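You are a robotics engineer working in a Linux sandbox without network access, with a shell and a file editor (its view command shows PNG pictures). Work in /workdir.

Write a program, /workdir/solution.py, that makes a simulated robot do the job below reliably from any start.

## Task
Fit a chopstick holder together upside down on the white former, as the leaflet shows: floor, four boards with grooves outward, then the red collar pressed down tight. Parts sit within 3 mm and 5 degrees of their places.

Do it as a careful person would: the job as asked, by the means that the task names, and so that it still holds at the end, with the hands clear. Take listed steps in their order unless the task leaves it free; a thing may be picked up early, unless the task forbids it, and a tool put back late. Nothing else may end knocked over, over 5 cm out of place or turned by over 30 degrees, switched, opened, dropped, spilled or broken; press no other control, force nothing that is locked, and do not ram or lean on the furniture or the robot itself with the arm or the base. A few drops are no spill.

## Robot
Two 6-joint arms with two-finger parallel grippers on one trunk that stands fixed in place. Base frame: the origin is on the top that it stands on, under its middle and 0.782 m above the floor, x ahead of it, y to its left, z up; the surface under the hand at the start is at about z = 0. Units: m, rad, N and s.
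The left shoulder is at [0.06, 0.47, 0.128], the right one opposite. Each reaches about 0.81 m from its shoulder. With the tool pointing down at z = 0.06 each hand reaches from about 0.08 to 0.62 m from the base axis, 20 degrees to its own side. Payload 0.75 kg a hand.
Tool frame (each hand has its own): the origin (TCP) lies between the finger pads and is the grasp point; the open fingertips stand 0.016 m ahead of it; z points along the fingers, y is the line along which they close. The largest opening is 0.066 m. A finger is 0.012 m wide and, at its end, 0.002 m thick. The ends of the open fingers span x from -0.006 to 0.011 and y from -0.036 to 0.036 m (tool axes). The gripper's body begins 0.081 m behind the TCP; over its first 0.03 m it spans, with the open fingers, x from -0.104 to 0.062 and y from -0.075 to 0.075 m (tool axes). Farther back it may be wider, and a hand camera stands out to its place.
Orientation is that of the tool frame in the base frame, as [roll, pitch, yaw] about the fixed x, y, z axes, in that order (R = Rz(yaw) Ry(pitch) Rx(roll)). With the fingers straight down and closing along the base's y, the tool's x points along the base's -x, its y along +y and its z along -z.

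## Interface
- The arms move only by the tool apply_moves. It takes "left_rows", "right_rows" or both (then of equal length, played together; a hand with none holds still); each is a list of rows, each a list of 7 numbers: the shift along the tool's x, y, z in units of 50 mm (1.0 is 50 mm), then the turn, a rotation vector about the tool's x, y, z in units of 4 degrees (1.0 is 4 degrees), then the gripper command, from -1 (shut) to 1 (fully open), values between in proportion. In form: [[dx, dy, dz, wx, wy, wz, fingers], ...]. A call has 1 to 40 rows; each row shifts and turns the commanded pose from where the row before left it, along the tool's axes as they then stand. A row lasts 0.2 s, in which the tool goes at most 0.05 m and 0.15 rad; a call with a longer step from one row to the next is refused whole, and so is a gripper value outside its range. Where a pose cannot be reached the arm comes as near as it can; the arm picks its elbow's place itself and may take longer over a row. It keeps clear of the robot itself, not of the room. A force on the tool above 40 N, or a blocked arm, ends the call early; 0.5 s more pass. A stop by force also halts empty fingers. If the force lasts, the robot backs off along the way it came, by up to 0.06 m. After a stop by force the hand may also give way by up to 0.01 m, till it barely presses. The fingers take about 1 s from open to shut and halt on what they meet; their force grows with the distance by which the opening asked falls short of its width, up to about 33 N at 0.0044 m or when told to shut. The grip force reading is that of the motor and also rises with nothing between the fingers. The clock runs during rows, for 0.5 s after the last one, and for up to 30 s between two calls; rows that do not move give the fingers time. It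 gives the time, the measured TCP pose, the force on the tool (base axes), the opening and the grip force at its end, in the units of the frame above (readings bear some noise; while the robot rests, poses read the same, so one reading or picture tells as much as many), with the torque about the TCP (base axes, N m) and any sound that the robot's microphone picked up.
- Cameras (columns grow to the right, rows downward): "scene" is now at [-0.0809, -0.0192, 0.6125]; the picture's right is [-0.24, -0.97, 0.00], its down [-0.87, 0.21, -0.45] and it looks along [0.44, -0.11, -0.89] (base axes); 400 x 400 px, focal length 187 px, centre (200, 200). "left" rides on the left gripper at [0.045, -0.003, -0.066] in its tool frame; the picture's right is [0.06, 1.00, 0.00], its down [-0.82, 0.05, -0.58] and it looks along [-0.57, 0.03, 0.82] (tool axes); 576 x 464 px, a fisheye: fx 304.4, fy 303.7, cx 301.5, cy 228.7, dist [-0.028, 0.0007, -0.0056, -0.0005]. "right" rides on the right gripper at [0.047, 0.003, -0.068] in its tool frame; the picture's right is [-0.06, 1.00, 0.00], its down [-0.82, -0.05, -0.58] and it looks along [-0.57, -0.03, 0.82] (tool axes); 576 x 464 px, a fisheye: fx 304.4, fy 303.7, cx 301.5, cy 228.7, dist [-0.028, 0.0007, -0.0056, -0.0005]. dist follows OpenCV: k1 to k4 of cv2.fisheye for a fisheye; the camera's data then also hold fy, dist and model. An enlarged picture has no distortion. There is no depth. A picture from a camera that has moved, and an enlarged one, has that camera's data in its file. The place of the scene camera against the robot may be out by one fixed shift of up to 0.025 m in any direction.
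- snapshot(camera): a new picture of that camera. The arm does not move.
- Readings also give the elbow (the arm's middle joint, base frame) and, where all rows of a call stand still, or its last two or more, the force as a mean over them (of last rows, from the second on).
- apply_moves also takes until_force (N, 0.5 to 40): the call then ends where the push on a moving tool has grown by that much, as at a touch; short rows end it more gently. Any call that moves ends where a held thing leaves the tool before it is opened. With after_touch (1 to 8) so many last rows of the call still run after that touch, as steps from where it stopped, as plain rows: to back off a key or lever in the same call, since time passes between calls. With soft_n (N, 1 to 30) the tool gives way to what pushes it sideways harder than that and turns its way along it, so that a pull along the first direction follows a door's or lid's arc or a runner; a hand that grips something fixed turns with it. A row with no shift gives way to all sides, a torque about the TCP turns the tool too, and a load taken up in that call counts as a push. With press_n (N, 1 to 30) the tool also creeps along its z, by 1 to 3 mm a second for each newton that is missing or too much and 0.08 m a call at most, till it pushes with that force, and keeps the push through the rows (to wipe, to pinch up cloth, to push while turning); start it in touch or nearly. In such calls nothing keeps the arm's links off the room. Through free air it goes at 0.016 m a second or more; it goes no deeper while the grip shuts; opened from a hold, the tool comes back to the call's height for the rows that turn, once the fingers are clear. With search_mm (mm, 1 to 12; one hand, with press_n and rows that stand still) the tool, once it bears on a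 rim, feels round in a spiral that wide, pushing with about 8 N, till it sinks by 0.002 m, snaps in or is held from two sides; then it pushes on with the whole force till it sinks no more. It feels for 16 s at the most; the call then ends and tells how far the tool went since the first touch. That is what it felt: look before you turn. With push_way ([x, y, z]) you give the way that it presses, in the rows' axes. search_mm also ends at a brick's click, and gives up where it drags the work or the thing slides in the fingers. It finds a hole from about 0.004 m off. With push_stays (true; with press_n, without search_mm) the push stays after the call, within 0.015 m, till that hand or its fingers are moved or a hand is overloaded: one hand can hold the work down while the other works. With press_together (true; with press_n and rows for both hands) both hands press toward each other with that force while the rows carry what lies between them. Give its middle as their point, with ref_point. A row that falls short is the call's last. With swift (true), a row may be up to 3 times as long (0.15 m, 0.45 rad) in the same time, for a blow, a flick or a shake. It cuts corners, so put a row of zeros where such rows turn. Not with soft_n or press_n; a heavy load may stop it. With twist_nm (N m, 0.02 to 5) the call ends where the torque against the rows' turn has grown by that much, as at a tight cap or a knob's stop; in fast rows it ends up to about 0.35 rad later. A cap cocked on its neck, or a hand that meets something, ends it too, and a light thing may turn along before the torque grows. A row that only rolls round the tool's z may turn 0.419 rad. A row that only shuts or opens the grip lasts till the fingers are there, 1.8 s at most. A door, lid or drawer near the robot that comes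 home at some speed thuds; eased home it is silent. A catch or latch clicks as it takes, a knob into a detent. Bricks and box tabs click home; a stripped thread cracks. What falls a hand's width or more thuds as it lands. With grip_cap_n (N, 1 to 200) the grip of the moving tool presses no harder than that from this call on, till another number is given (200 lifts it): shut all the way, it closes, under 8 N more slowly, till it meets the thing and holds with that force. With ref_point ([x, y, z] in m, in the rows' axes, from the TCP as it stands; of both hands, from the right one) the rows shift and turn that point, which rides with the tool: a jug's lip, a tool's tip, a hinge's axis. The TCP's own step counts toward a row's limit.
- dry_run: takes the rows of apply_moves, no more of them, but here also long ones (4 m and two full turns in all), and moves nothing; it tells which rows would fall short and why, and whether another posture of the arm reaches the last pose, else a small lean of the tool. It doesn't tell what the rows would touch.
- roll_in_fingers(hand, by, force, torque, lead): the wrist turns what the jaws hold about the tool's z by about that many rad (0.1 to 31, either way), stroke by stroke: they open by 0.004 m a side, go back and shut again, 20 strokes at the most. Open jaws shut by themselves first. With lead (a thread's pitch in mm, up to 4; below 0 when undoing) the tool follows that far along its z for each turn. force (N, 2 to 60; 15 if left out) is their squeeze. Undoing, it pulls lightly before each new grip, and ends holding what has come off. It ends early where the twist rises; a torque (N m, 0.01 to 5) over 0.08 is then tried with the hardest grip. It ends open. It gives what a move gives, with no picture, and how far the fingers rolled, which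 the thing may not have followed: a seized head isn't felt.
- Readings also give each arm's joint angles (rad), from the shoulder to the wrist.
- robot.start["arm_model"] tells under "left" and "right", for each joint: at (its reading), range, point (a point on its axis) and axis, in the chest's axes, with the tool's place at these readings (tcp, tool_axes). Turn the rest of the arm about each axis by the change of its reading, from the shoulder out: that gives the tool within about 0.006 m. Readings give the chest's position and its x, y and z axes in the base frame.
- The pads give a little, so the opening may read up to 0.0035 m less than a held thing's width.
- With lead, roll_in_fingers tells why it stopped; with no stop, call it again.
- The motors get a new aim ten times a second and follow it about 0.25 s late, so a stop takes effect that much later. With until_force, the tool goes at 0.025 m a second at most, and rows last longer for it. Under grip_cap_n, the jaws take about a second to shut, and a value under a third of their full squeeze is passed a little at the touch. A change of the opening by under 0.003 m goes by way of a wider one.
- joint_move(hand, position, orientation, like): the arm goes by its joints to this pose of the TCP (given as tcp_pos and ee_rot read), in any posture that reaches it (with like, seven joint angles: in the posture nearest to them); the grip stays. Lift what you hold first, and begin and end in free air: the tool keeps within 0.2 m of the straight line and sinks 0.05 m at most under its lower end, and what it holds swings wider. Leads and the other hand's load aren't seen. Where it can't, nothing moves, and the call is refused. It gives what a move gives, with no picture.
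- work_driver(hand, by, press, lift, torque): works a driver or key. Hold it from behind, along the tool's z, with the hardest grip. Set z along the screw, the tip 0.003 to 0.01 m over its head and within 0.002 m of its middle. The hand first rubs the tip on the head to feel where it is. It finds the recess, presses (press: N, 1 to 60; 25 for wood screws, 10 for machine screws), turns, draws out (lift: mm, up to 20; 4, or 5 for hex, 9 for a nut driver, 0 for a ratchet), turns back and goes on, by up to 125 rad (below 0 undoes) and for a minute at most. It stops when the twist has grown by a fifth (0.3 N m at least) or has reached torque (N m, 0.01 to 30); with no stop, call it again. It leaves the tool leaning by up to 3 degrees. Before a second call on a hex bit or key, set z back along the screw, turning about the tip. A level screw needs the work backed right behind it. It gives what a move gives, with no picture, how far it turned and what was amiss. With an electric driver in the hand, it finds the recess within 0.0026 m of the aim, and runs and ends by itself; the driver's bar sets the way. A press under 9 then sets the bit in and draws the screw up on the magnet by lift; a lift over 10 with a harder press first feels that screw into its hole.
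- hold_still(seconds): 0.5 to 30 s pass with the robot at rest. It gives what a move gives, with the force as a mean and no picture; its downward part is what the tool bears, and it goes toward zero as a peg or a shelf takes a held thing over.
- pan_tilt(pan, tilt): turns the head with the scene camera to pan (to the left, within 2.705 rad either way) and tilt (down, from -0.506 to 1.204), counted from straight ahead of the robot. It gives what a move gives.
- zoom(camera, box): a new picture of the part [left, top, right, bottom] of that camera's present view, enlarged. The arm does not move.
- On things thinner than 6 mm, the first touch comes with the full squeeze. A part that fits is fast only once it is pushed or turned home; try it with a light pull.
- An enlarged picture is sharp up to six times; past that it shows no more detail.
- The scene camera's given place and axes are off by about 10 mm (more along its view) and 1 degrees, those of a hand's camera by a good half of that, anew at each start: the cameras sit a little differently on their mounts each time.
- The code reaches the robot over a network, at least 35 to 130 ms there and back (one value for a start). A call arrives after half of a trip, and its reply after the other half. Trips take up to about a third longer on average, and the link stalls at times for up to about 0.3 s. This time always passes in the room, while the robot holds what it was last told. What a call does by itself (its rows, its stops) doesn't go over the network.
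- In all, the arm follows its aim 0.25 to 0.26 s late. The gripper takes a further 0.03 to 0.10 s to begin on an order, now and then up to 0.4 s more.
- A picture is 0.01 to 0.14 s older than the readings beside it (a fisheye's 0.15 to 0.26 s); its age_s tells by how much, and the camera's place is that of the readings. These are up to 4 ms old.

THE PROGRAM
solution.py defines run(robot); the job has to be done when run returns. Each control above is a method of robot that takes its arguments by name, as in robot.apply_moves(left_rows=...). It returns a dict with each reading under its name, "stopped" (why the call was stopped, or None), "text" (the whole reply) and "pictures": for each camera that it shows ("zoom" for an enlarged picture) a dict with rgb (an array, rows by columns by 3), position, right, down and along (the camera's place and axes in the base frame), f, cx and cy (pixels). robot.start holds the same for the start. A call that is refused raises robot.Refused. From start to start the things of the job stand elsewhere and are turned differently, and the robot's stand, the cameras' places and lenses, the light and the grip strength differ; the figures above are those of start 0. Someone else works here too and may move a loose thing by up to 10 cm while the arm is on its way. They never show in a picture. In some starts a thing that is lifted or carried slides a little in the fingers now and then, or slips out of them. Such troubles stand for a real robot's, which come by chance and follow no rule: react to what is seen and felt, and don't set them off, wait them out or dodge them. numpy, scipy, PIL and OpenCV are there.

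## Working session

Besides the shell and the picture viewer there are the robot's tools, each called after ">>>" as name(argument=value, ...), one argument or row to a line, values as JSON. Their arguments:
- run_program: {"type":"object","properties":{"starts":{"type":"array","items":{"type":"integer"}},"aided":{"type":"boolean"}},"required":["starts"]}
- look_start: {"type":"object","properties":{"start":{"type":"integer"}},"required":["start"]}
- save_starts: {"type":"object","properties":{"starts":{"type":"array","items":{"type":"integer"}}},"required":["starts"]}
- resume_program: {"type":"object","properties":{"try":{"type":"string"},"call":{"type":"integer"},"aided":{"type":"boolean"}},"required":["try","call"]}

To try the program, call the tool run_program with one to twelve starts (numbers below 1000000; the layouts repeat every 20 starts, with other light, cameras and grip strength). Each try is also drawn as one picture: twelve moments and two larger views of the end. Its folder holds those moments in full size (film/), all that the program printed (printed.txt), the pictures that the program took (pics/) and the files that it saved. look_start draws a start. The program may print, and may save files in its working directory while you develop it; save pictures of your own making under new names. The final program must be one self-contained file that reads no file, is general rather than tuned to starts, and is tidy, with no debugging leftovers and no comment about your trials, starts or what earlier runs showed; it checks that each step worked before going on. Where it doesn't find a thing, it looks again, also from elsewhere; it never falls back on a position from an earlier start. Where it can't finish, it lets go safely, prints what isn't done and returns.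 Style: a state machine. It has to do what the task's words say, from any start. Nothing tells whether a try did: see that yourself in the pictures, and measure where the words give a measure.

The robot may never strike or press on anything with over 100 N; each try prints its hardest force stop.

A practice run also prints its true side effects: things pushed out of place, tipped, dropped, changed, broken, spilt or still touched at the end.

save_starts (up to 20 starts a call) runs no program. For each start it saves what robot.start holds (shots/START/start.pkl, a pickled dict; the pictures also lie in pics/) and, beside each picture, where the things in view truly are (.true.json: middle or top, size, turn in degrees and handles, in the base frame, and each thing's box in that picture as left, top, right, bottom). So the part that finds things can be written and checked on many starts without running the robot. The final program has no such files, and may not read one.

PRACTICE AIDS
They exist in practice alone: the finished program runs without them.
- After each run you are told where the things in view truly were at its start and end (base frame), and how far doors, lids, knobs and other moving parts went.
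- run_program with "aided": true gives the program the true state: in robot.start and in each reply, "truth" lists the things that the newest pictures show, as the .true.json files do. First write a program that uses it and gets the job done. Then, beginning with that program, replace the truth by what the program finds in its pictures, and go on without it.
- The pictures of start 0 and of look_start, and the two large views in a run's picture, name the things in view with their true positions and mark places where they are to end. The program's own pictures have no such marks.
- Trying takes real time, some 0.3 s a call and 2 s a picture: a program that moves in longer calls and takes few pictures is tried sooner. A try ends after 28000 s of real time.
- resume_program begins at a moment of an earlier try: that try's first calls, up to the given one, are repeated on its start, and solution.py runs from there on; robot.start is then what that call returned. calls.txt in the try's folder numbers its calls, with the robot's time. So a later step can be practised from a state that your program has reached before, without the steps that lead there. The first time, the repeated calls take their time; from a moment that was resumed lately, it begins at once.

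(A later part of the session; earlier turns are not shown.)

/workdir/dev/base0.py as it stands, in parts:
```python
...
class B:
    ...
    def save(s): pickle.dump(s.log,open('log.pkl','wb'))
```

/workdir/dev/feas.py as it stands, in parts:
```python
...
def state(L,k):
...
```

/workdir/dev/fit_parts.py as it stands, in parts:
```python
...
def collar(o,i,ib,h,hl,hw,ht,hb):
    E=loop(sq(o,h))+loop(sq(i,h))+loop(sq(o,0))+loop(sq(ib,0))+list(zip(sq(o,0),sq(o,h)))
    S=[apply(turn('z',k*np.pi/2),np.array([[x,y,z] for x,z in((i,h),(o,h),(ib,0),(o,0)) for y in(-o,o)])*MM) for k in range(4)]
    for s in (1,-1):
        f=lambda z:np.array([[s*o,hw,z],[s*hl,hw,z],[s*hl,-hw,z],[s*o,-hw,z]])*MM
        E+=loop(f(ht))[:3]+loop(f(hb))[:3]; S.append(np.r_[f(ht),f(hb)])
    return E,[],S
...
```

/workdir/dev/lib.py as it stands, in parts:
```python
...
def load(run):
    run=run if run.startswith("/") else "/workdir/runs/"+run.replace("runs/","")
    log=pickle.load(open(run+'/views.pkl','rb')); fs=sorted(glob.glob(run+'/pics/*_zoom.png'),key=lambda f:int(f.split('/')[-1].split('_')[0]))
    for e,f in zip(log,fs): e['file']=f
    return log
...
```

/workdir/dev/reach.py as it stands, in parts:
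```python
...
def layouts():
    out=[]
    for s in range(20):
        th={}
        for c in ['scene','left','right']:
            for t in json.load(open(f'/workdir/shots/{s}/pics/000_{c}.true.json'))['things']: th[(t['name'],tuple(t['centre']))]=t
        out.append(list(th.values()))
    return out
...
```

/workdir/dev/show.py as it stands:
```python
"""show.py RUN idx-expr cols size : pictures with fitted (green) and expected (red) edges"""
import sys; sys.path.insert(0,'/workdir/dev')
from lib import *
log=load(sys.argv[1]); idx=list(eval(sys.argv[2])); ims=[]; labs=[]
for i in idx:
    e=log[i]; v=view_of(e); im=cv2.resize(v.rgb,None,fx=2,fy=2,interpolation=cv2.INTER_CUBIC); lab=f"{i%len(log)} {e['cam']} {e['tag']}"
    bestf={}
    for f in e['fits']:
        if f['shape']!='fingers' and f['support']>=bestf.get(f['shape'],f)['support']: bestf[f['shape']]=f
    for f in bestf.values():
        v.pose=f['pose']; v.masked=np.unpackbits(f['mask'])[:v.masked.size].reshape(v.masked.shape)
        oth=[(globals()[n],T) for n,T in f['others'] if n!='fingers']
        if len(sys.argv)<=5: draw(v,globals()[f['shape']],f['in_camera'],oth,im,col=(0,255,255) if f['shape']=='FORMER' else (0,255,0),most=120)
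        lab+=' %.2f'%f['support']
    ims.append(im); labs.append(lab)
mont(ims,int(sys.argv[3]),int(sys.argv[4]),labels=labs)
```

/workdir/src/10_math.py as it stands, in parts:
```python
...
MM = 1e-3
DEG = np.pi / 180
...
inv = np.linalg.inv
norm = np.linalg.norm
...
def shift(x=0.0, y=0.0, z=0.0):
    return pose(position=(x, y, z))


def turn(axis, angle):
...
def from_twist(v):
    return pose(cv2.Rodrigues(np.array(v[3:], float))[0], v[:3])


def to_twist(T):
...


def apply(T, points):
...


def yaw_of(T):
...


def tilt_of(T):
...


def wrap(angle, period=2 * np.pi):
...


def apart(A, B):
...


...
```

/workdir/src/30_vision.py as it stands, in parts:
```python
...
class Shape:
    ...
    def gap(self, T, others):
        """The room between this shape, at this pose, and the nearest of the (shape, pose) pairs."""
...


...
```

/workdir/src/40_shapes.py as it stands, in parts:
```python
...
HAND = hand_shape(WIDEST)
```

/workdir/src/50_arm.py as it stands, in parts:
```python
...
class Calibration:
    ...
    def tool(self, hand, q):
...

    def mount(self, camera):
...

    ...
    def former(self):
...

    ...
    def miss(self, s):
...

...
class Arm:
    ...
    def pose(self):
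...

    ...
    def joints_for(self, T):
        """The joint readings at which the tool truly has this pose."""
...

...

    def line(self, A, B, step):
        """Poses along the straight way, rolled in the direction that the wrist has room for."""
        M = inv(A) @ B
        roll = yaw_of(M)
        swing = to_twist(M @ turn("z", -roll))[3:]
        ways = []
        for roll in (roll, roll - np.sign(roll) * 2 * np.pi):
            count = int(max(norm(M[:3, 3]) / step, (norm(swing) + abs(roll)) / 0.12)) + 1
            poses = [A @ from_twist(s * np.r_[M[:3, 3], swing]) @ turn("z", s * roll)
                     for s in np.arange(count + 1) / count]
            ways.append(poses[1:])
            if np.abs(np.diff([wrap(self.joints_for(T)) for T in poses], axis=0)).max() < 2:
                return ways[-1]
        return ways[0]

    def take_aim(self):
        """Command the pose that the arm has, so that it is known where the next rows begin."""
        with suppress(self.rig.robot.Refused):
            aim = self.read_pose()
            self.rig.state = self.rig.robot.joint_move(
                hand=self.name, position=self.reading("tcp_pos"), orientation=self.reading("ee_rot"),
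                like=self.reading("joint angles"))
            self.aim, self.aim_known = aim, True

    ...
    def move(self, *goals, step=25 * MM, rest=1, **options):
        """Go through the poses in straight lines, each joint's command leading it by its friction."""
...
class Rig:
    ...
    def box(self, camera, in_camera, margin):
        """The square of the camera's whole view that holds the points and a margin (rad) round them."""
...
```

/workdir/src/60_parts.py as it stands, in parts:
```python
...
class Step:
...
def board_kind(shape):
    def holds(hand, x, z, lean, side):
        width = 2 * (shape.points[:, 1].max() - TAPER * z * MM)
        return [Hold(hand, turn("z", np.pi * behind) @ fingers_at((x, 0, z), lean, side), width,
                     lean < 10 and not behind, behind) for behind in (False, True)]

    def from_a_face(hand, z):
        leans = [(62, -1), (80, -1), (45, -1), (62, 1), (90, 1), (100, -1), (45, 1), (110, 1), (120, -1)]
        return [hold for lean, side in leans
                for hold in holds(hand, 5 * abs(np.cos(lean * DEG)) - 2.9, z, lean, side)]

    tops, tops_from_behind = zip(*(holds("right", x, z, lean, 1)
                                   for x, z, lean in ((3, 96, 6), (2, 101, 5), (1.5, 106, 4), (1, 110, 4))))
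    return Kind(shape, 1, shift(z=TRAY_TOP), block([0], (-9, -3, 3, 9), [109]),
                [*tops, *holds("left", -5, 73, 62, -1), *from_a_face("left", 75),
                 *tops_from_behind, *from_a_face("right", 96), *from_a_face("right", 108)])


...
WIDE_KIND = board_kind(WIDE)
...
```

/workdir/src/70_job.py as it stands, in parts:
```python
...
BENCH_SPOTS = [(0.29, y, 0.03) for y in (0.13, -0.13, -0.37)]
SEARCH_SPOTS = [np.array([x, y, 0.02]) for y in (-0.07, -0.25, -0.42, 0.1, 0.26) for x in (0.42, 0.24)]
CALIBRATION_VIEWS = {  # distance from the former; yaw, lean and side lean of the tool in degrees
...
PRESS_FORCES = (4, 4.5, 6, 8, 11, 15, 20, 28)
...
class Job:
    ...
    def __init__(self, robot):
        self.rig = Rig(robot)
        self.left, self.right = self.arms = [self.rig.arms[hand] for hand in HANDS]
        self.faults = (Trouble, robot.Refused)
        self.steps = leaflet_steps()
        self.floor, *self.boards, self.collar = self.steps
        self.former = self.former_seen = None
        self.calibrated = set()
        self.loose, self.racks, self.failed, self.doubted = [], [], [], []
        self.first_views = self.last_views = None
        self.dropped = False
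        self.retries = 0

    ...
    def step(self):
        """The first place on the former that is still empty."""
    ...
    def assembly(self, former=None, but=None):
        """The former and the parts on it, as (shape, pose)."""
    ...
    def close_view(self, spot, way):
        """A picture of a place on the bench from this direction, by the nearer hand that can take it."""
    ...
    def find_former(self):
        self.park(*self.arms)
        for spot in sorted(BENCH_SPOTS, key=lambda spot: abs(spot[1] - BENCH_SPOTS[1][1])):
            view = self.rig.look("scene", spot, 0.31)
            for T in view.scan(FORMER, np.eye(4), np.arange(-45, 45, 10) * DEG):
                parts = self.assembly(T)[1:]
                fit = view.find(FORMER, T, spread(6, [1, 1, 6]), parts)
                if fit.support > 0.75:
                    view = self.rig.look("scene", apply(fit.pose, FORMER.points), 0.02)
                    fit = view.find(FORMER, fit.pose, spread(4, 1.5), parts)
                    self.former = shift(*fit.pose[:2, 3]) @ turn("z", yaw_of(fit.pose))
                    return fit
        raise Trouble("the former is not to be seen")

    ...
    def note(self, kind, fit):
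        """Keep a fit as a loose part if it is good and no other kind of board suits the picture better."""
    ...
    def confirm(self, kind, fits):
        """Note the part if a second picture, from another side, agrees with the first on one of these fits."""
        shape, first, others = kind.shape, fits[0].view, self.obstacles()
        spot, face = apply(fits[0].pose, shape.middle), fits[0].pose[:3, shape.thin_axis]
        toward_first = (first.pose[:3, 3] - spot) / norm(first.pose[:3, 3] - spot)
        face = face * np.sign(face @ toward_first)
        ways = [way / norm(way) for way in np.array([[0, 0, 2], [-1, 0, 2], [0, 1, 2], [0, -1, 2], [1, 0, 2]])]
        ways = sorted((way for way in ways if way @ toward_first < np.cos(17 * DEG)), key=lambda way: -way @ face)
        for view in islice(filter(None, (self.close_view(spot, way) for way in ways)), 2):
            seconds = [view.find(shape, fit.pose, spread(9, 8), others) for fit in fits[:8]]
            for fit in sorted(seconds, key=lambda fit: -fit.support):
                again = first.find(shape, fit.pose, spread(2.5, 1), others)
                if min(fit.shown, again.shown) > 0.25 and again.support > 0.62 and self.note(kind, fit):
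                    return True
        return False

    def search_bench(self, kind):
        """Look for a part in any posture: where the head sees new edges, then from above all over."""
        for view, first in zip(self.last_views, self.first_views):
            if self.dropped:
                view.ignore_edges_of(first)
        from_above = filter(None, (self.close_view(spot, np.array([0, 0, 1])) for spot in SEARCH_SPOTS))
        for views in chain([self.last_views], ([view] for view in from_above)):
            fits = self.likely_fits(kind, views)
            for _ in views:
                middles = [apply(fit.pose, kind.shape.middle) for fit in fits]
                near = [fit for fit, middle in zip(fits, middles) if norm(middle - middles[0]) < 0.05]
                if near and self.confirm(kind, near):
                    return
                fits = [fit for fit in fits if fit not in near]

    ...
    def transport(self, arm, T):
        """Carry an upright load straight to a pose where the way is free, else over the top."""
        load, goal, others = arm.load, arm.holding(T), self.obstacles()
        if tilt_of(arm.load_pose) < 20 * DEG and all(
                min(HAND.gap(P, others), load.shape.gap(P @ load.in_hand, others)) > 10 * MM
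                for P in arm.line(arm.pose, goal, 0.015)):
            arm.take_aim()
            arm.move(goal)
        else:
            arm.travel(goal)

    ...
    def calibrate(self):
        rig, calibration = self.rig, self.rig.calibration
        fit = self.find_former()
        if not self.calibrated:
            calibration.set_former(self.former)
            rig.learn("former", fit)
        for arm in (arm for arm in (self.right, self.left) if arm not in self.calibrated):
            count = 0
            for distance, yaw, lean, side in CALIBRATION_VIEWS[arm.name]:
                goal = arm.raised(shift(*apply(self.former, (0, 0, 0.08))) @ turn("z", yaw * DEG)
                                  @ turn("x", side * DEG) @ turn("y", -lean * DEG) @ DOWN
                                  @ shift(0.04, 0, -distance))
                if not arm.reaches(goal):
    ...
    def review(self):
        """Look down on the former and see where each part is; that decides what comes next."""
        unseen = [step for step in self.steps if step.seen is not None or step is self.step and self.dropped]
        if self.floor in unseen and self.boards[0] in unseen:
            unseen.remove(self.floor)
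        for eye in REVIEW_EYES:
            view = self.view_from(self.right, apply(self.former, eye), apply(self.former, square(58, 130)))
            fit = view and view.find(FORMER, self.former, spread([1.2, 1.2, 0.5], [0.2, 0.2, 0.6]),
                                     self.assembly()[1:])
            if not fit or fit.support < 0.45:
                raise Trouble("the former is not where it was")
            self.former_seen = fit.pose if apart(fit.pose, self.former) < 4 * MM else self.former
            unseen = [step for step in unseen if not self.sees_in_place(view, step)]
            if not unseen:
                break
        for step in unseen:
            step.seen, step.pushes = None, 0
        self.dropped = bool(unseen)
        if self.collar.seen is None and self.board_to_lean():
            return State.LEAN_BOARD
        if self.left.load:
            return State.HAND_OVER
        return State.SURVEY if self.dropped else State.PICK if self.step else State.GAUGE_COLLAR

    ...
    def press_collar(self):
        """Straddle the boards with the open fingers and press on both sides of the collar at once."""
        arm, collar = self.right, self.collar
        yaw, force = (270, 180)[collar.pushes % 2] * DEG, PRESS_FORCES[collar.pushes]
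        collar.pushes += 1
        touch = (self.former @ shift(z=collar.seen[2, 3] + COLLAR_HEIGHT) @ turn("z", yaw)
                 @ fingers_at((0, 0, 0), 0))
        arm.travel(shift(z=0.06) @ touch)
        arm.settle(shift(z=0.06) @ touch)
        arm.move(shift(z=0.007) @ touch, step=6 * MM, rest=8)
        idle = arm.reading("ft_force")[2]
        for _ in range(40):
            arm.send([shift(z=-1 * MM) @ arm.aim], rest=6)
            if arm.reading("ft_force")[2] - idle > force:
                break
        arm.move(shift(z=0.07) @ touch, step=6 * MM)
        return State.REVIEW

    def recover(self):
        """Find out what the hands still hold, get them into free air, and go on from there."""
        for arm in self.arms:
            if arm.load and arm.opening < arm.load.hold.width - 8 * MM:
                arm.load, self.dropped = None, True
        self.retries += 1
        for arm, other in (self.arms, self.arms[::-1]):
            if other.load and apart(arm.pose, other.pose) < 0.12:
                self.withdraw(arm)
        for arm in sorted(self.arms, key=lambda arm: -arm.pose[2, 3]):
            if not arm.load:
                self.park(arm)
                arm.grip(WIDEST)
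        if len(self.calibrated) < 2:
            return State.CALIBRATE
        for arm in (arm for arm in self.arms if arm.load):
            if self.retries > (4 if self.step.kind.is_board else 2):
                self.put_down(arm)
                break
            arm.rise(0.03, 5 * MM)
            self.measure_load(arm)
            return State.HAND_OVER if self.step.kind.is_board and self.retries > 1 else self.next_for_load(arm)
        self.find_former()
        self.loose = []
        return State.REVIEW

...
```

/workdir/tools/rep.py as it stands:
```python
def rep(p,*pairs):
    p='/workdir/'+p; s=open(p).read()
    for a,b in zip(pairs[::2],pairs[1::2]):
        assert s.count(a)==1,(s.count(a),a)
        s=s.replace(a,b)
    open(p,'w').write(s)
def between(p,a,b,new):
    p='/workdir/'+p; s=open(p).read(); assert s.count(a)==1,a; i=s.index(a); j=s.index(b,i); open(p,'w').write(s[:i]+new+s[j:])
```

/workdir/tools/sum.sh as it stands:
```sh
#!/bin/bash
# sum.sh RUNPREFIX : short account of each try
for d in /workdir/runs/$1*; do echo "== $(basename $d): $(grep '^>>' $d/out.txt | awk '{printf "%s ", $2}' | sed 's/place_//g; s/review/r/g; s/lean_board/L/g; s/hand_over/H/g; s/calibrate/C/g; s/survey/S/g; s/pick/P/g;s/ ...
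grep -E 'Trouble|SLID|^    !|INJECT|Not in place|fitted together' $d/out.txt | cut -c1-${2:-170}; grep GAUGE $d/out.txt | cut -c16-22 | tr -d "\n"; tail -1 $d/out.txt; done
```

```bash
cd /workdir; python3 - <<'E'
import sys; sys.path.insert(0,'tools')
from rep import *
between('src/50_arm.py','    def line(self, A, B, step):','    def take_aim(self):','''    def line(self, A, B, step):
        """Poses along the straight way or, where the wrist cannot follow that, along the joints' own way."""
        M = inv(A) @ B
        roll = yaw_of(M)
        swing = to_twist(M @ turn("z", -roll))[3:]
        for roll in (roll, roll - np.sign(roll) * 2 * np.pi):
            count = int(max(norm(M[:3, 3]) / step, (norm(swing) + abs(roll)) / 0.12)) + 1
            poses = [A @ from_twist(s * np.r_[M[:3, 3], swing]) @ turn("z", s * roll)
                     for s in np.arange(count + 1) / count]
            joints = wrap(np.array([self.joints_for(T) for T in poses]))
            if np.abs(np.diff(joints, axis=0)).max() < 0.6:
                return poses[1:]
        count = int(max(norm(M[:3, 3]) / step, np.abs(joints[-1] - joints[0]).max() / 0.1)) + 2
        return [self.rig.calibration.tool(self.name, q) for q in np.linspace(joints[0], joints[-1], count)[1:]]

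''')
rep('src/60_parts.py','''[*tops, *holds("left", -5, 73, 62, -1), *from_a_face("left", 75),
                 *tops_from_behind,''','''[*tops, *holds("left", -5, 73, 62, -1), *from_a_face("left", 75), *holds("left", -1, 71, 58, -1),
                 *tops_from_behind,''')
rep('src/70_job.py',
'''                    self.former = shift(*fit.pose[:2, 3]) @ turn("z", yaw_of(fit.pose))
                    return fit
''','''                    if self.former is None or apart(fit.pose, self.former) > 4 * MM:
                        self.former = shift(*fit.pose[:2, 3]) @ turn("z", yaw_of(fit.pose))
                    return fit
''',
'''        self.find_former()
        self.loose = []
''','''        with suppress(Trouble):
            self.find_former()
        self.loose = []
''',
'''                arm.load, self.dropped = None, True
''','''                self.lost_at = apply(arm.load_pose, arm.load.shape.middle)[:2]
                arm.load, self.dropped = None, True
''',
'''        self.dropped = False
        self.retries''','''        self.dropped, self.lost_at = False, SEARCH_SPOTS[0]
        self.retries''',
'''        for step in unseen:
            step.seen, step.pushes = None, 0
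''','''        for step in (step for step in unseen if step.seen is not None):
            step.seen, step.pushes, self.lost_at = None, 0, self.former[:2, 3]
''',
'''SEARCH_SPOTS = [np.array([x, y, 0.02]) for y''','''SEARCH_SPOTS = [np.array([x, y]) for y''',
'''        from_above = filter(None, (self.close_view(spot, np.array([0, 0, 1])) for spot in SEARCH_SPOTS))
''','''        spots = sorted(SEARCH_SPOTS + [self.lost_at], key=lambda spot: norm(spot - self.lost_at))
        from_above = filter(None, (self.close_view(np.r_[spot, 0.02], np.array([0, 0, 1])) for spot in spots))
''',
'''                if min(fit.shown, again.shown) > 0.25 and again.support > 0.62 and self.note(kind, fit):
                    return True
''','''                rests = (-6 * MM < apply(fit.pose, shape.points)[:, 2].min() < 30 * MM
                         or abs(shape.gap(fit.pose, self.assembly())) < 4 * MM)
                if rests and min(fit.shown, again.shown) > 0.25 and again.support > 0.62 and self.note(kind, fit):
                    return True
''',
'''        if tilt_of(arm.load_pose) < 20 * DEG and all(
                min(HAND.gap(P, others), load.shape.gap(P @ load.in_hand, others)) > 10 * MM
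                for P in arm.line(arm.pose, goal, 0.015)):
            arm.take_aim()
            arm.move(goal)
''','''        way = arm.line(arm.pose, goal, 0.02)
        if tilt_of(arm.load_pose) < 20 * DEG and all(
                min(HAND.gap(P, others), load.shape.gap(P @ load.in_hand, others)) > 10 * MM for P in way):
            arm.take_aim()
            arm.move(*way)
''',
'''        yaw, force = (270, 180)[collar.pushes % 2] * DEG, PRESS_FORCES[collar.pushes]
''','''        yaw = (270, 180)[collar.pushes % 2] * DEG
        force = PRESS_FORCES[collar.pushes] * (1 if collar.miss[2] > 0.3 * MM else 0.6)
''')
E
grep -h "press z" runs/024_start217/out.txt | cut -c1-70 | tr '\n' ' '; bash tools/build.sh dev/hooks.py dev/inject.py
```

```text
    press z 138.2 aim 3.1 [1.0, 0.6, 1.2] 0.0661     press z 137.4 aim 7.3 [-2.1, -2.7, -0.6] 0.0661     press z 141.1 aim 7.9 [-1.7, -2.8, -1.2] 0.0661     press z 139.6 aim 8.2 [2.0, 3.7, 2.7] 0.0661     press z 138.2 aim 9.6 [3.0, 4.0, 1.7] 0.0661     press z 87.3 aim 1.2 [0.0, 0.8, 2.8] 0.0661     press z 86.1 aim 1.4 [-0.4, 0.4, 1.4] 0.0661     press z 85.1 aim 1.4 [-0.4, 0.1, 1.3] 0.0661     press z 83.8 aim 1.7 [1.7, 0.0, 1.5] 0.0661     press z 82.8 aim 1.7 [-0.3, -1.0, 1.2] 0.0661     press z 82.1 aim 1.4 [0.6, 0.5, 2.1] 0.0661     press z 80.7 aim 1.8 [0.1, 0.6, 2.0] 0.0661     press z 79.9 aim 1.6 [-0.3, 0.4, 1.3] 0.0661     press z 79.6 aim 0.9 [0.8, 0.1, 4.3] 0.0658     press z 79.4 aim 0.1 [-0.9, -0.4, 8.3] 0.0658     press z 145.9 aim 17.3 [-0.1, -0.3, -2.6] 0.0661 1949 solution.py
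```

>>> run_program(
  starts=[201,202,208,209],
  aided=true,
)

```text
start 201: the program ran to its end; ended at 1205 s after 645 calls; force stops 0; side effects: none; picture: runs/025_start201/film.png
truly, at the start (base frame, m): narrow side board middle [0.257, 0.096, 0.068], turned -89.0 degrees; narrow side board middle [0.357, -0.314, 0.068], turned -86.0 degrees; wide side board middle [0.417, 0.098, 0.068], turned -89.0 degrees; wide side board middle [0.337, 0.097, 0.068], turned -89.0 degrees; floor piece middle [0.284, 0.001, 0.028], turned -89.0 degrees; clamping collar middle [0.26, -0.42, 0.018], turned -93.0 degrees; gluing former middle [0.325, -0.15, 0.06], turned -90.0 degrees; parts board middle [0.333, 0.052, 0.014], turned -89.0 degrees; rough wooden holder middle [0.285, 0.27, 0.032], turned -160.0 degrees; rough wooden holder middle [0.37, 0.29, 0.032], turned -162.0 degrees; holder leaflet middle [0.594, -0.076, 0.133], turned -86.0 degrees; rough wooden holder middle [0.455, 0.315, 0.032], turned -157.0 degrees; rough wooden holder middle [0.58, 0.25, 0.059], turned -62.0 degrees; parts board middle [0.276, -0.355, 0.014], turned -86.0 degrees; rough wooden holder middle [0.35, 0.44, 0.032], turned -110.0 degrees; rough wooden holder middle [0.525, -0.381, 0.059], turned -82.0 degrees
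truly, at the end (base frame, m): narrow side board middle [0.325, -0.121, 0.073], turned 180.0 degrees; narrow side board middle [0.325, -0.179, 0.073], turned 0.0 degrees; wide side board middle [0.455, 0.083, 0.022], turned -88.0 degrees; wide side board middle [0.295, -0.149, 0.073], turned -90.0 degrees; floor piece middle [0.325, -0.15, 0.116], turned 180.0 degrees; clamping collar middle [0.26, -0.42, 0.018], turned -93.0 degrees; rough wooden holder middle [0.35, 0.44, 0.032], turned -110.0 degrees; grinder switch middle [0.448, -0.596, 0.068], slid to -0.0 (shut 0.0, open 0.012); rough wooden holder middle [0.285, 0.27, 0.032], turned -160.0 degrees; speed dial middle [0.339, -0.618, 0.025], turned to 90.0 degrees (shut 0.0, open 180.0); rough wooden holder middle [0.37, 0.29, 0.032], turned -162.0 degrees; angle grinder middle [0.414, -0.587, 0.034], turned -4.0 degrees; hand brush middle [0.32, 0.63, 0.039], turned -82.0 degrees; parts board middle [0.276, -0.355, 0.014], turned -86.0 degrees; rough wooden holder middle [0.455, 0.315, 0.032], turned -157.0 degrees; mounted sanding disc middle [0.535, -0.522, 0.05], turned -4.0 degrees
truly, parts that move: grinder switch slides from 0 (shut) to 12 (open) mm: -0 at the start, -0 to -0 on the way, -0 at the end; sanding pad turns from 0 (shut) to 360 (open) degrees: -0 at the start, -0 to -0 on the way, -0 at the end; speed dial turns from 0 (shut) to 180 (open) degrees: 90 at the start, 90 to 90 on the way, 90 at the end

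start 202: the program ran to its end; ended at 907 s after 594 calls; force stops 0; side effects: none; picture: runs/025_start202/film.png
truly, at the start (base frame, m): narrow side board middle [0.23, 0.092, 0.068], turned -84.0 degrees; narrow side board middle [0.385, -0.34, 0.068], turned -92.0 degrees; wide side board middle [0.389, 0.108, 0.068], turned -84.0 degrees; wide side board middle [0.31, 0.1, 0.068], turned -84.0 degrees; floor piece middle [0.265, 0.0, 0.028], turned -84.0 degrees; clamping collar middle [0.238, -0.398, 0.018], turned 82.0 degrees; gluing former middle [0.325, -0.15, 0.06], turned -90.0 degrees; rough wooden holder middle [0.285, 0.27, 0.032], turned -160.0 degrees; rough wooden holder middle [0.37, 0.29, 0.032], turned -162.0 degrees; parts board middle [0.31, 0.055, 0.014], turned -84.0 degrees; rough wooden holder middle [0.455, 0.315, 0.032], turned -157.0 degrees; holder leaflet middle [0.601, -0.072, 0.133], turned -83.0 degrees; rough wooden holder middle [0.58, 0.25, 0.059], turned -62.0 degrees; rough wooden holder middle [0.35, 0.44, 0.032], turned -110.0 degrees; parts board middle [0.3, -0.372, 0.014], turned -92.0 degrees; rough wooden holder middle [0.525, -0.381, 0.059], turned -82.0 degrees
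truly, at the end (base frame, m): narrow side board middle [0.325, -0.121, 0.073], turned 180.0 degrees; narrow side board middle [0.325, -0.179, 0.073], turned 0.0 degrees; wide side board middle [0.354, -0.15, 0.073], turned 90.0 degrees; wide side board middle [0.296, -0.15, 0.073], turned -90.0 degrees; floor piece middle [0.325, -0.15, 0.116], turned -90.0 degrees; clamping collar middle [0.325, -0.15, 0.071], turned -90.0 degrees; rough wooden holder middle [0.35, 0.44, 0.032], turned -110.0 degrees; grinder switch middle [0.448, -0.596, 0.068], slid to -0.0 (shut 0.0, open 0.012); rough wooden holder middle [0.285, 0.27, 0.032], turned -160.0 degrees; speed dial middle [0.339, -0.618, 0.025], turned to 90.0 degrees (shut 0.0, open 180.0); rough wooden holder middle [0.37, 0.29, 0.032], turned -162.0 degrees; angle grinder middle [0.414, -0.587, 0.034], turned -4.0 degrees; parts board middle [0.3, -0.372, 0.014], turned -92.0 degrees; hand brush middle [0.32, 0.63, 0.039], turned -82.0 degrees; rough wooden holder middle [0.455, 0.315, 0.032], turned -157.0 degrees; mounted sanding disc middle [0.535, -0.522, 0.05], turned -4.0 degrees
truly, parts that move: grinder switch slides from 0 (shut) to 12 (open) mm: -0 at the start, -0 to -0 on the way, -0 at the end; sanding pad turns from 0 (shut) to 360 (open) degrees: -0 at the start, -0 to -0 on the way, -0 at the end; speed dial turns from 0 (shut) to 180 (open) degrees: 90 at the start, 90 to 90 on the way, 90 at the end

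start 208: the program ran to its end; ended at 1394 s after 753 calls; force stops 0; side effects: none; picture: runs/025_start208/film.png
truly, at the start (base frame, m): narrow side board middle [0.18, 0.173, 0.068], turned -91.0 degrees; narrow side board middle [0.38, -0.293, 0.068], turned -93.0 degrees; wide side board middle [0.34, 0.171, 0.068], turned -91.0 degrees; wide side board middle [0.26, 0.172, 0.068], turned -91.0 degrees; floor piece middle [0.204, 0.078, 0.028], turned -91.0 degrees; clamping collar middle [0.172, -0.305, 0.018], turned 143.0 degrees; rough wooden holder middle [0.405, 0.365, 0.032], turned -157.0 degrees; rough wooden holder middle [0.53, 0.3, 0.059], turned -62.0 degrees; rough wooden holder middle [0.32, 0.34, 0.032], turned -162.0 degrees; gluing former middle [0.275, -0.1, 0.06], turned -90.0 degrees; wood chip middle [0.49, 0.444, 0.004], turned 108.0 degrees; rough wooden holder middle [0.3, 0.49, 0.032], turned -110.0 degrees; rough wooden holder middle [0.235, 0.32, 0.032], turned -160.0 degrees; wood chip middle [0.546, 0.429, 0.003], turned -12.0 degrees; wood chip middle [0.475, 0.5, 0.003], turned 134.0 degrees; wood chip middle [0.526, 0.489, 0.003], turned -44.0 degrees
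truly, at the end (base frame, m): narrow side board middle [0.185, 0.17, 0.074], turned -89.0 degrees; narrow side board middle [0.276, -0.129, 0.073], turned 0.0 degrees; wide side board middle [0.34, 0.171, 0.068], turned -91.0 degrees; wide side board middle [0.26, 0.172, 0.068], turned -91.0 degrees; floor piece middle [0.275, -0.1, 0.116], turned -90.0 degrees; clamping collar middle [0.172, -0.305, 0.018], turned 143.0 degrees; grinder switch middle [0.398, -0.546, 0.068], slid to -0.0 (shut 0.0, open 0.012); rough wooden holder middle [0.329, 0.367, 0.032], turned -162.0 degrees; rough wooden holder middle [0.235, 0.32, 0.032], turned -160.0 degrees; rough wooden holder middle [0.3, 0.49, 0.032], turned -110.0 degrees; angle grinder middle [0.364, -0.537, 0.034], turned -4.0 degrees; speed dial middle [0.289, -0.568, 0.025], turned to 90.0 degrees (shut 0.0, open 180.0); rough wooden holder middle [0.406, 0.365, 0.032], turned -158.0 degrees; sanding pad middle [0.485, -0.483, 0.049], turned to -0.0 degrees (shut 0.0, open 360.0); mounted sanding disc middle [0.485, -0.472, 0.05], turned -4.0 degrees; parts board middle [0.294, -0.324, 0.014], turned -93.0 degrees
truly, parts that move: grinder switch slides from 0 (shut) to 12 (open) mm: -0 at the start, -0 to -0 on the way, -0 at the end; sanding pad turns from 0 (shut) to 360 (open) degrees: -0 at the start, -0 to -0 on the way, -0 at the end; speed dial turns from 0 (shut) to 180 (open) degrees: 90 at the start, 90 to 90 on the way, 90 at the end

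start 209: the program ran to its end; ended at 616 s after 491 calls; force stops 0; side effects: none; picture: runs/025_start209/film.png
truly, at the start (base frame, m): narrow side board middle [0.26, 0.198, 0.068], turned -89.0 degrees; narrow side board middle [0.432, -0.221, 0.068], turned -89.0 degrees; wide side board middle [0.42, 0.199, 0.068], turned -89.0 degrees; wide side board middle [0.34, 0.199, 0.068], turned -89.0 degrees; floor piece middle [0.287, 0.103, 0.028], turned -89.0 degrees; clamping collar middle [0.218, -0.218, 0.017], turned 11.0 degrees; gluing former middle [0.325, -0.05, 0.06], turned -90.0 degrees; rough wooden holder middle [0.285, 0.37, 0.032], turned -160.0 degrees; parts board middle [0.336, 0.154, 0.014], turned -89.0 degrees; rough wooden holder middle [0.37, 0.39, 0.032], turned -162.0 degrees; parts board middle [0.348, -0.257, 0.014], turned -89.0 degrees; holder leaflet middle [0.617, -0.012, 0.133], turned -89.0 degrees; rough wooden holder middle [0.455, 0.415, 0.032], turned -157.0 degrees; rough wooden holder middle [0.525, -0.281, 0.059], turned -82.0 degrees; rough wooden holder middle [0.58, 0.35, 0.059], turned -62.0 degrees; rough wooden holder middle [0.35, 0.54, 0.032], turned -110.0 degrees
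truly, at the end (base frame, m): narrow side board middle [0.269, 0.229, 0.068], turned -92.0 degrees; narrow side board middle [0.432, -0.221, 0.068], turned -89.0 degrees; wide side board middle [0.43, 0.223, 0.068], turned -92.0 degrees; wide side board middle [0.35, 0.226, 0.068], turned -92.0 degrees; floor piece middle [0.254, 0.135, 0.012], turned -92.0 degrees; clamping collar middle [0.218, -0.218, 0.017], turned 11.0 degrees; rough wooden holder middle [0.285, 0.37, 0.032], turned -160.0 degrees; grinder switch middle [0.448, -0.496, 0.068], slid to -0.0 (shut 0.0, open 0.012); speed dial middle [0.339, -0.518, 0.025], turned to 90.0 degrees (shut 0.0, open 180.0); rough wooden holder middle [0.37, 0.39, 0.032], turned -162.0 degrees; angle grinder middle [0.414, -0.487, 0.034], turned -4.0 degrees; rough wooden holder middle [0.35, 0.54, 0.032], turned -110.0 degrees; rough wooden holder middle [0.455, 0.415, 0.032], turned -157.0 degrees; sanding pad middle [0.535, -0.433, 0.049], turned to -0.0 degrees (shut 0.0, open 360.0); mounted sanding disc middle [0.535, -0.422, 0.05], turned -4.0 degrees; parts board middle [0.343, 0.181, 0.014], turned -92.0 degrees
truly, parts that move: grinder switch slides from 0 (shut) to 12 (open) mm: -0 at the start, -0 to -0 on the way, -0 at the end; sanding pad turns from 0 (shut) to 360 (open) degrees: -0 at the start, -0 to -0 on the way, -0 at the end; speed dial turns from 0 (shut) to 180 (open) degrees: 90 at the start, 90 to 90 on the way, 90 at the end
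```

```bash
cd /workdir; bash tools/sum.sh 025 110 | grep -v -E "injected drop|thud"; for r in 201 202 208 209; do grep -B1000 -E "LOOSE" runs/025_start$r/out.txt | grep -E "LOOSE.*True|^>> pick" | grep -o -E "\('[A-Z]*', '[^']*', True\)|pic [0-9]+" | tr '\n' ' ' | sed "s/, True//g; s/'//g"; echo; done
```

```text
== 025_start201: C S P floor REC r S P floor r S P board r S P H REC r S P H board r L r S P H REC r S P H board r L r S P H REC r S P push_free REC r S P push_free REC r S P push_free REC r S P push_free REC r S P push_free REC r S P push_free finish 
INJECT floor place_floor right [315.9 -113.6 156.8 | -0.3 -0.5 -89.1] call 69 pic 29
   SLID FLOOR pic 48 [ 4.72  0.07 -0.17] [-1.1   3.29  0.94] tips now [7.06 0.09 0.9 ]
INJECT left narrow board hand_over left [234.5 54.8 50.5 | 1.8 -0.5 163.5] call 211 pic 90
INJECT near wide board hand_over left [308.2 77.5 49.8 | 0.9 -0.4 172.5] call 326 pic 130
INJECT far wide board hand_over left [381.0 84.9 50.4 | 6.5 -0.3 174.7] call 449 pic 169
Trouble in PUSH_FREE: the far wide board could not be gripped and was pushed aside
Trouble in PUSH_FREE: the far wide board could not be gripped and was pushed aside
Trouble in PUSH_FREE: the far wide board could not be gripped and was pushed aside
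Trouble in PUSH_FREE: the far wide board could not be gripped and was pushed aside
Trouble in PUSH_FREE: the far wide board could not be gripped and was pushed aside
Trouble in PUSH_FREE: the far wide board could not be gripped and was pushed aside
Not in place: far wide board, collar.
cpu 313 s, 234 pictures
== 025_start202: C S P REC r S P floor r S P board r S P H board r L r S P H board r L r S P H board REC r S P push_free REC r S P H board r L r S P collar r G press r G finish 
INJECT floor pick right [264.3 -2.4 56.1 | -1.0 -0.0 -84.4] call 64 pic 26
INJECT far wide board place_board right [244.2 -46.2 52.2 | 0.0 -0.6 139.7] call 380 pic 134
Trouble in PUSH_FREE: the far wide board could not be gripped and was pushed aside
The holder is fitted together.
 71.42  70.69 cpu 125 s, 192 pictures
== 025_start208: C S P floor REC r S P floor r S P board REC r S P H H board r L r S P REC r S P H REC r S P push_free REC r S P push_free REC r S P push_free REC r S P push_free REC r S P finish 
INJECT floor place_floor right [203.3 78.8 99.9 | -1.2 -1.5 -90.8] call 71 pic 27
INJECT right narrow board place_board right [361.1 -262.2 54.1 | -1.7 -0.9 177.8] call 156 pic 64
   SLID NARROW pic 91 [-0.02 -0.05  6.99] [-0.48  0.41  0.11] tips now [  1.24  -0.05 106.34]
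INJECT left narrow board pick left [176.5 172.3 44.9 | 0.4 -0.6 179.9] call 302 pic 109
   SLID NARROW pic 124 [-0.14  0.05  0.28] [ 0.04  3.   -0.05] tips now [-6.21  0.05 72.19]
Trouble in HAND_OVER: there is no room to pass the board on
Trouble in PUSH_FREE: the left narrow board could not be gripped and was pushed aside
Trouble in PUSH_FREE: the left narrow board could not be gripped and was pushed aside
Trouble in PUSH_FREE: the left narrow board could not be gripped and was pushed aside
Trouble in PUSH_FREE: the left narrow board could not be gripped and was pushed aside
Trouble in PICK: the part is not where it was
Not in place: left narrow board, near wide board, far wide board, collar.
cpu 376 s, 262 pictures
== 025_start209: C S P REC r S P REC r S P REC r S P REC r S P push_free REC r S P REC r S P finish 
INJECT floor pick right [284.1 96.1 58.5 | -1.0 0.1 -90.5] call 78 pic 27
Trouble in PICK: the fingers did not get round the part
Trouble in PICK: the fingers did not get round the part
Trouble in PICK: the fingers did not get round the part
Trouble in PUSH_FREE: the floor could not be gripped and was pushed aside
Trouble in PICK: the part is not where it was
Trouble in PICK: the fingers did not get round the part
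Not in place: floor, right narrow board, left narrow board, near wide board, far wide board, collar.
cpu 117 s, 156 pictures
pic 25 (FLOOR, [311.1 -55.0 9.0 | 19.1 -0.1 3.5]) pic 45 pic 67 pic 86 pic 103 pic 126 (WIDE, [294.5 61.5 30.7 | -126.5 -2.6 -126.4]) pic 141 pic 165 (WIDE, [378.1 75.8 54.4 | 7.2 110.2 11.5]) pic 180 (WIDE, [399.1 82.3 41.7 | -145.2 -5.1 -104.2]) pic 191 (WIDE, [399.2 82.3 41.4 | -4.0 108.6 1.3]) pic 201 (WIDE, [399.2 81.8 42.0 | -4.0 108.5 1.4]) pic 212 (WIDE, [399.2 82.3 41.6 | -145.2 -5.4 -104.3]) pic 222 (WIDE, [399.2 82.4 41.8 | -3.9 108.5 1.4]) 
pic 23 pic 41 pic 61 pic 80 pic 103 pic 125 (WIDE, [219.1 -75.1 30.6 | -38.7 -107.2 101.5]) pic 144 (WIDE, [190.6 -49.3 3.2 | 96.0 48.0 -96.8]) pic 154 
pic 23 pic 42 pic 60 (NARROW, [353.4 -262.2 10.9 | -126.7 3.3 126.0]) pic 77 pic 106 pic 120 (NARROW, [235.1 342.8 98.2 | 80.2 126.7 -45.9]) pic 151 (NARROW, [230.9 352.2 95.7 | 75.1 120.3 -49.2]) pic 177 (NARROW, [294.5 370.3 82.1 | 90.9 90.7 1.0]) pic 202 (NARROW, [235.4 342.7 99.2 | 80.6 126.6 -45.2]) pic 226 (NARROW, [399.6 207.9 22.1 | 30.5 68.7 -118.1]) 
pic 24 (FLOOR, [248.1 101.9 7.8 | -2.4 -2.0 180.0]) pic 44 (FLOOR, [247.0 101.6 7.7 | -3.1 2.4 -179.9]) pic 66 (FLOOR, [247.6 101.7 8.6 | -2.1 -1.3 0.0]) pic 87 (FLOOR, [247.4 102.9 8.2 | 0.4 -1.6 -0.2]) pic 109 (FLOOR, [244.3 101.4 9.4 | -10.7 2.6 179.2]) pic 127 (FLOOR, [252.0 131.9 8.3 | 0.6 -1.3 -3.0]) 
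```

```bash
cd /workdir; python3 dev/show.py 025_start201 "[179,200]" 2 400; cp /tmp/m.png /tmp/a.png; python3 dev/show.py 025_start209 "[43,46]" 2 400; cp /tmp/m.png /tmp/b.png; python3 dev/show.py 025_start208 "[132,150]" 2 400; cat > /tmp/stack.py <<'E'
import sys
from PIL import Image
ims=[Image.open('/tmp/%s.png'%f) for f in sys.argv[1]]
W=max(i.width for i in ims); o=Image.new('RGB',(W,sum(i.height for i in ims))); y=0
for i in ims: o.paste(i,(0,y)); y+=i.height
o.save('/tmp/m.png')
E
python3 /tmp/stack.py abm; sed -n '/pic 44 t/,/recover/p' runs/025_start209/out.txt | cut -c1-120 | head -14; python3 - <<'E'
import sys; sys.path.insert(0,'/workdir/dev')
from lib import *
print([t for t in load('025_start209')[46]['truth'] if 'floor' in t['name'] or 'parts' in t['name']])
for m in pickle.load(open('/workdir/runs/025_start209/moves.pkl','rb')):
    if m['tag']=='pick' and 110<m['call']<140: print(m['call'],m['force'],end='; ')
print([t for k in range(128,135) for t in load('025_start208')[k]['truth'] if 'narrow' in t['name'] and t['centre'][1]>0][:1])
E
```

```text
>> pick floor call 111 pic 44 t 165.1
    . pic 44 right FLOOR sup 0.93 d [2.5 0.0 0.3 | -1.3 -0.7 -0.2]
    ~ settle right 3.4 -> 3.2 in 10 call 127
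    . pic 45 right FLOOR sup 0.93 d [-0.8 -0.6 1.1 | -0.2 -0.0 0.0]
    ~ settle right 2.9 -> 2.7 in 10 call 139
    . pic 46 right FLOOR sup 0.91 d [0.1 -0.2 0.2 | 0.0 0.0 0.0]
    ~ settle right 2.8 -> 2.6 in 10 call 151
    . pic 47 right FLOOR sup 0.91 d [-0.4 0.1 -0.1 | -0.0 -0.0 -0.0]
    ~ settle right 7.2 -> 7.1 in 4 call 157
    . pic 48 right FLOOR sup 0.92 d [-2.4 0.6 -0.1 | 0.1 0.1 -0.1]
Trouble in PICK: the fingers did not get round the part
>> recover floor call 158 pic 49 t 213.4
[{'name': 'floor piece', 'centre': [0.249, 0.105, 0.012], 'size': [0.048, 0.048, 0.005], 'yaw': -89.0, 'tilt': 0, 'foot_top_z': [0.009, 0.014]}, {'name': 'parts board', 'centre': [0.336, 0.154, 0.014], 'size': [0.21, 0.24, 0.027], 'yaw': -90.0, 'tilt': 0, 'foot_top_z': [0.0, 0.027]}, {'name': 'parts board', 'centre': [0.348, -0.257, 0.014], 'size': [0.21, 0.24, 0.027], 'yaw': -89.0, 'tilt': 0, 'foot_top_z': [0.0, 0.027]}]
113 [3.0, -1.0, 2.6]; 115 [0.6, 1.1, 0.7]; 117 [-1.5, -1.5, 8.9]; 118 [-1.3, -0.7, 14.1]; 119 [-1.9, -5.7, 17.0]; 120 [-1.1, 0.1, 18.5]; 121 [-0.7, 0.7, 16.0]; 122 [0.6, 2.4, 16.7]; 123 [0.1, 2.2, 17.6]; 124 [-0.4, 0.7, 17.5]; 125 [-0.7, -0.8, 16.6]; 126 [-2.5, -1.9, 17.8]; 127 [-1.9, -2.2, 16.0]; 129 [-0.4, -1.5, 12.5]; 130 [-1.8, -4.7, 12.1]; 131 [-2.5, -5.4, 11.9]; 132 [0.4, -1.1, 14.4]; 133 [1.3, 2.6, 16.7]; 134 [-0.4, -2.0, 11.8]; 135 [-0.1, 0.6, 11.9]; 136 [3.9, 4.4, 15.7]; 137 [1.4, 1.3, 13.8]; 138 [4.6, 8.4, 14.8]; 139 [3.1, 8.3, 16.3]; [{'name': 'narrow side board', 'centre': [0.185, 0.17, 0.074], 'size': [0.059, 0.006, 0.118], 'yaw': -89.0, 'tilt': 19, 'foot_top_z': [0.009, 0.139]}]
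```

View /tmp/m.png

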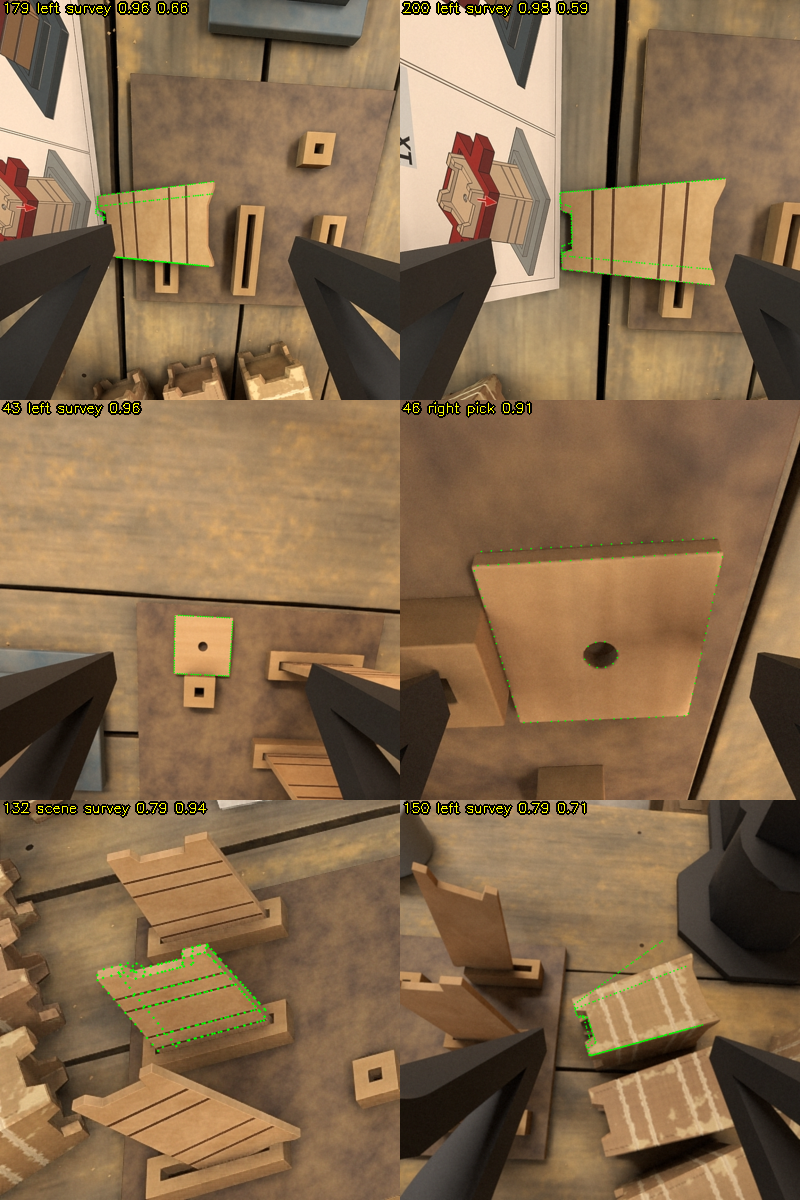

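```bash
cd /workdir
cat > /tmp/cov.py <<'E'
import sys; sys.path.insert(0,'/workdir/dev')
from feas import *
j,p=state(layouts()[0],2); rig=j.rig
cam=rig.calibration.mount('scene'); lens=rig.lenses['scene']
im=cv2.resize(np.array(lens['rgb']),None,fx=2,fy=2,interpolation=cv2.INTER_CUBIC)
def px(P): c=apply(inv(cam),P); return 2*(c[...,:2]/c[...,2:]*lens['f']+200)
for s in BENCH_SPOTS:
    b=(2*np.array(rig.box('scene',apply(inv(cam),np.atleast_2d(s)),.31))).astype(int); cv2.rectangle(im,tuple(b[:2]),tuple(b[2:]),(0,255,0),1)
for z,col in ((0,(255,0,0)),(.13,(0,255,255))):
    cv2.polylines(im,[px(np.array([[.07,.3,z],[.53,.3,z],[.53,-.47,z],[.07,-.47,z]])).astype(np.int32)],True,col,1)
Image.fromarray(im[150:650,60:720]).save('/tmp/m.png')
L=WIDE_KIND.holds[4].tool; 
for R in (WIDE_KIND.holds[1].tool,):
    for name,off in (('up',shift(z=1)),('axis',shift(*-L[:3,2]))):
        print(name,[round(1e3*HAND.gap(shift(*off[:3,3]*d)@L@shift(z=-.023),[(HAND,R)])) for d in (0,.02,.037,.06,.1)])
print([round(1e3*HAND.gap(shift(z=d)@L@shift(z=-.11),[(HAND,R)])) for d in (0,.02,.037,.06,.1)], 'lowest',apply(shift(z=.055)@L@shift(z=-.11),np.concatenate(HAND.pieces))[:,2].min())
E
python3 /tmp/cov.py
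```

```text
up [4, -4, -6, -1, -10]
axis [4, 12, 22, 35, 43]
[42, 30, 22, 18, 17] lowest 0.1281166752751269
```

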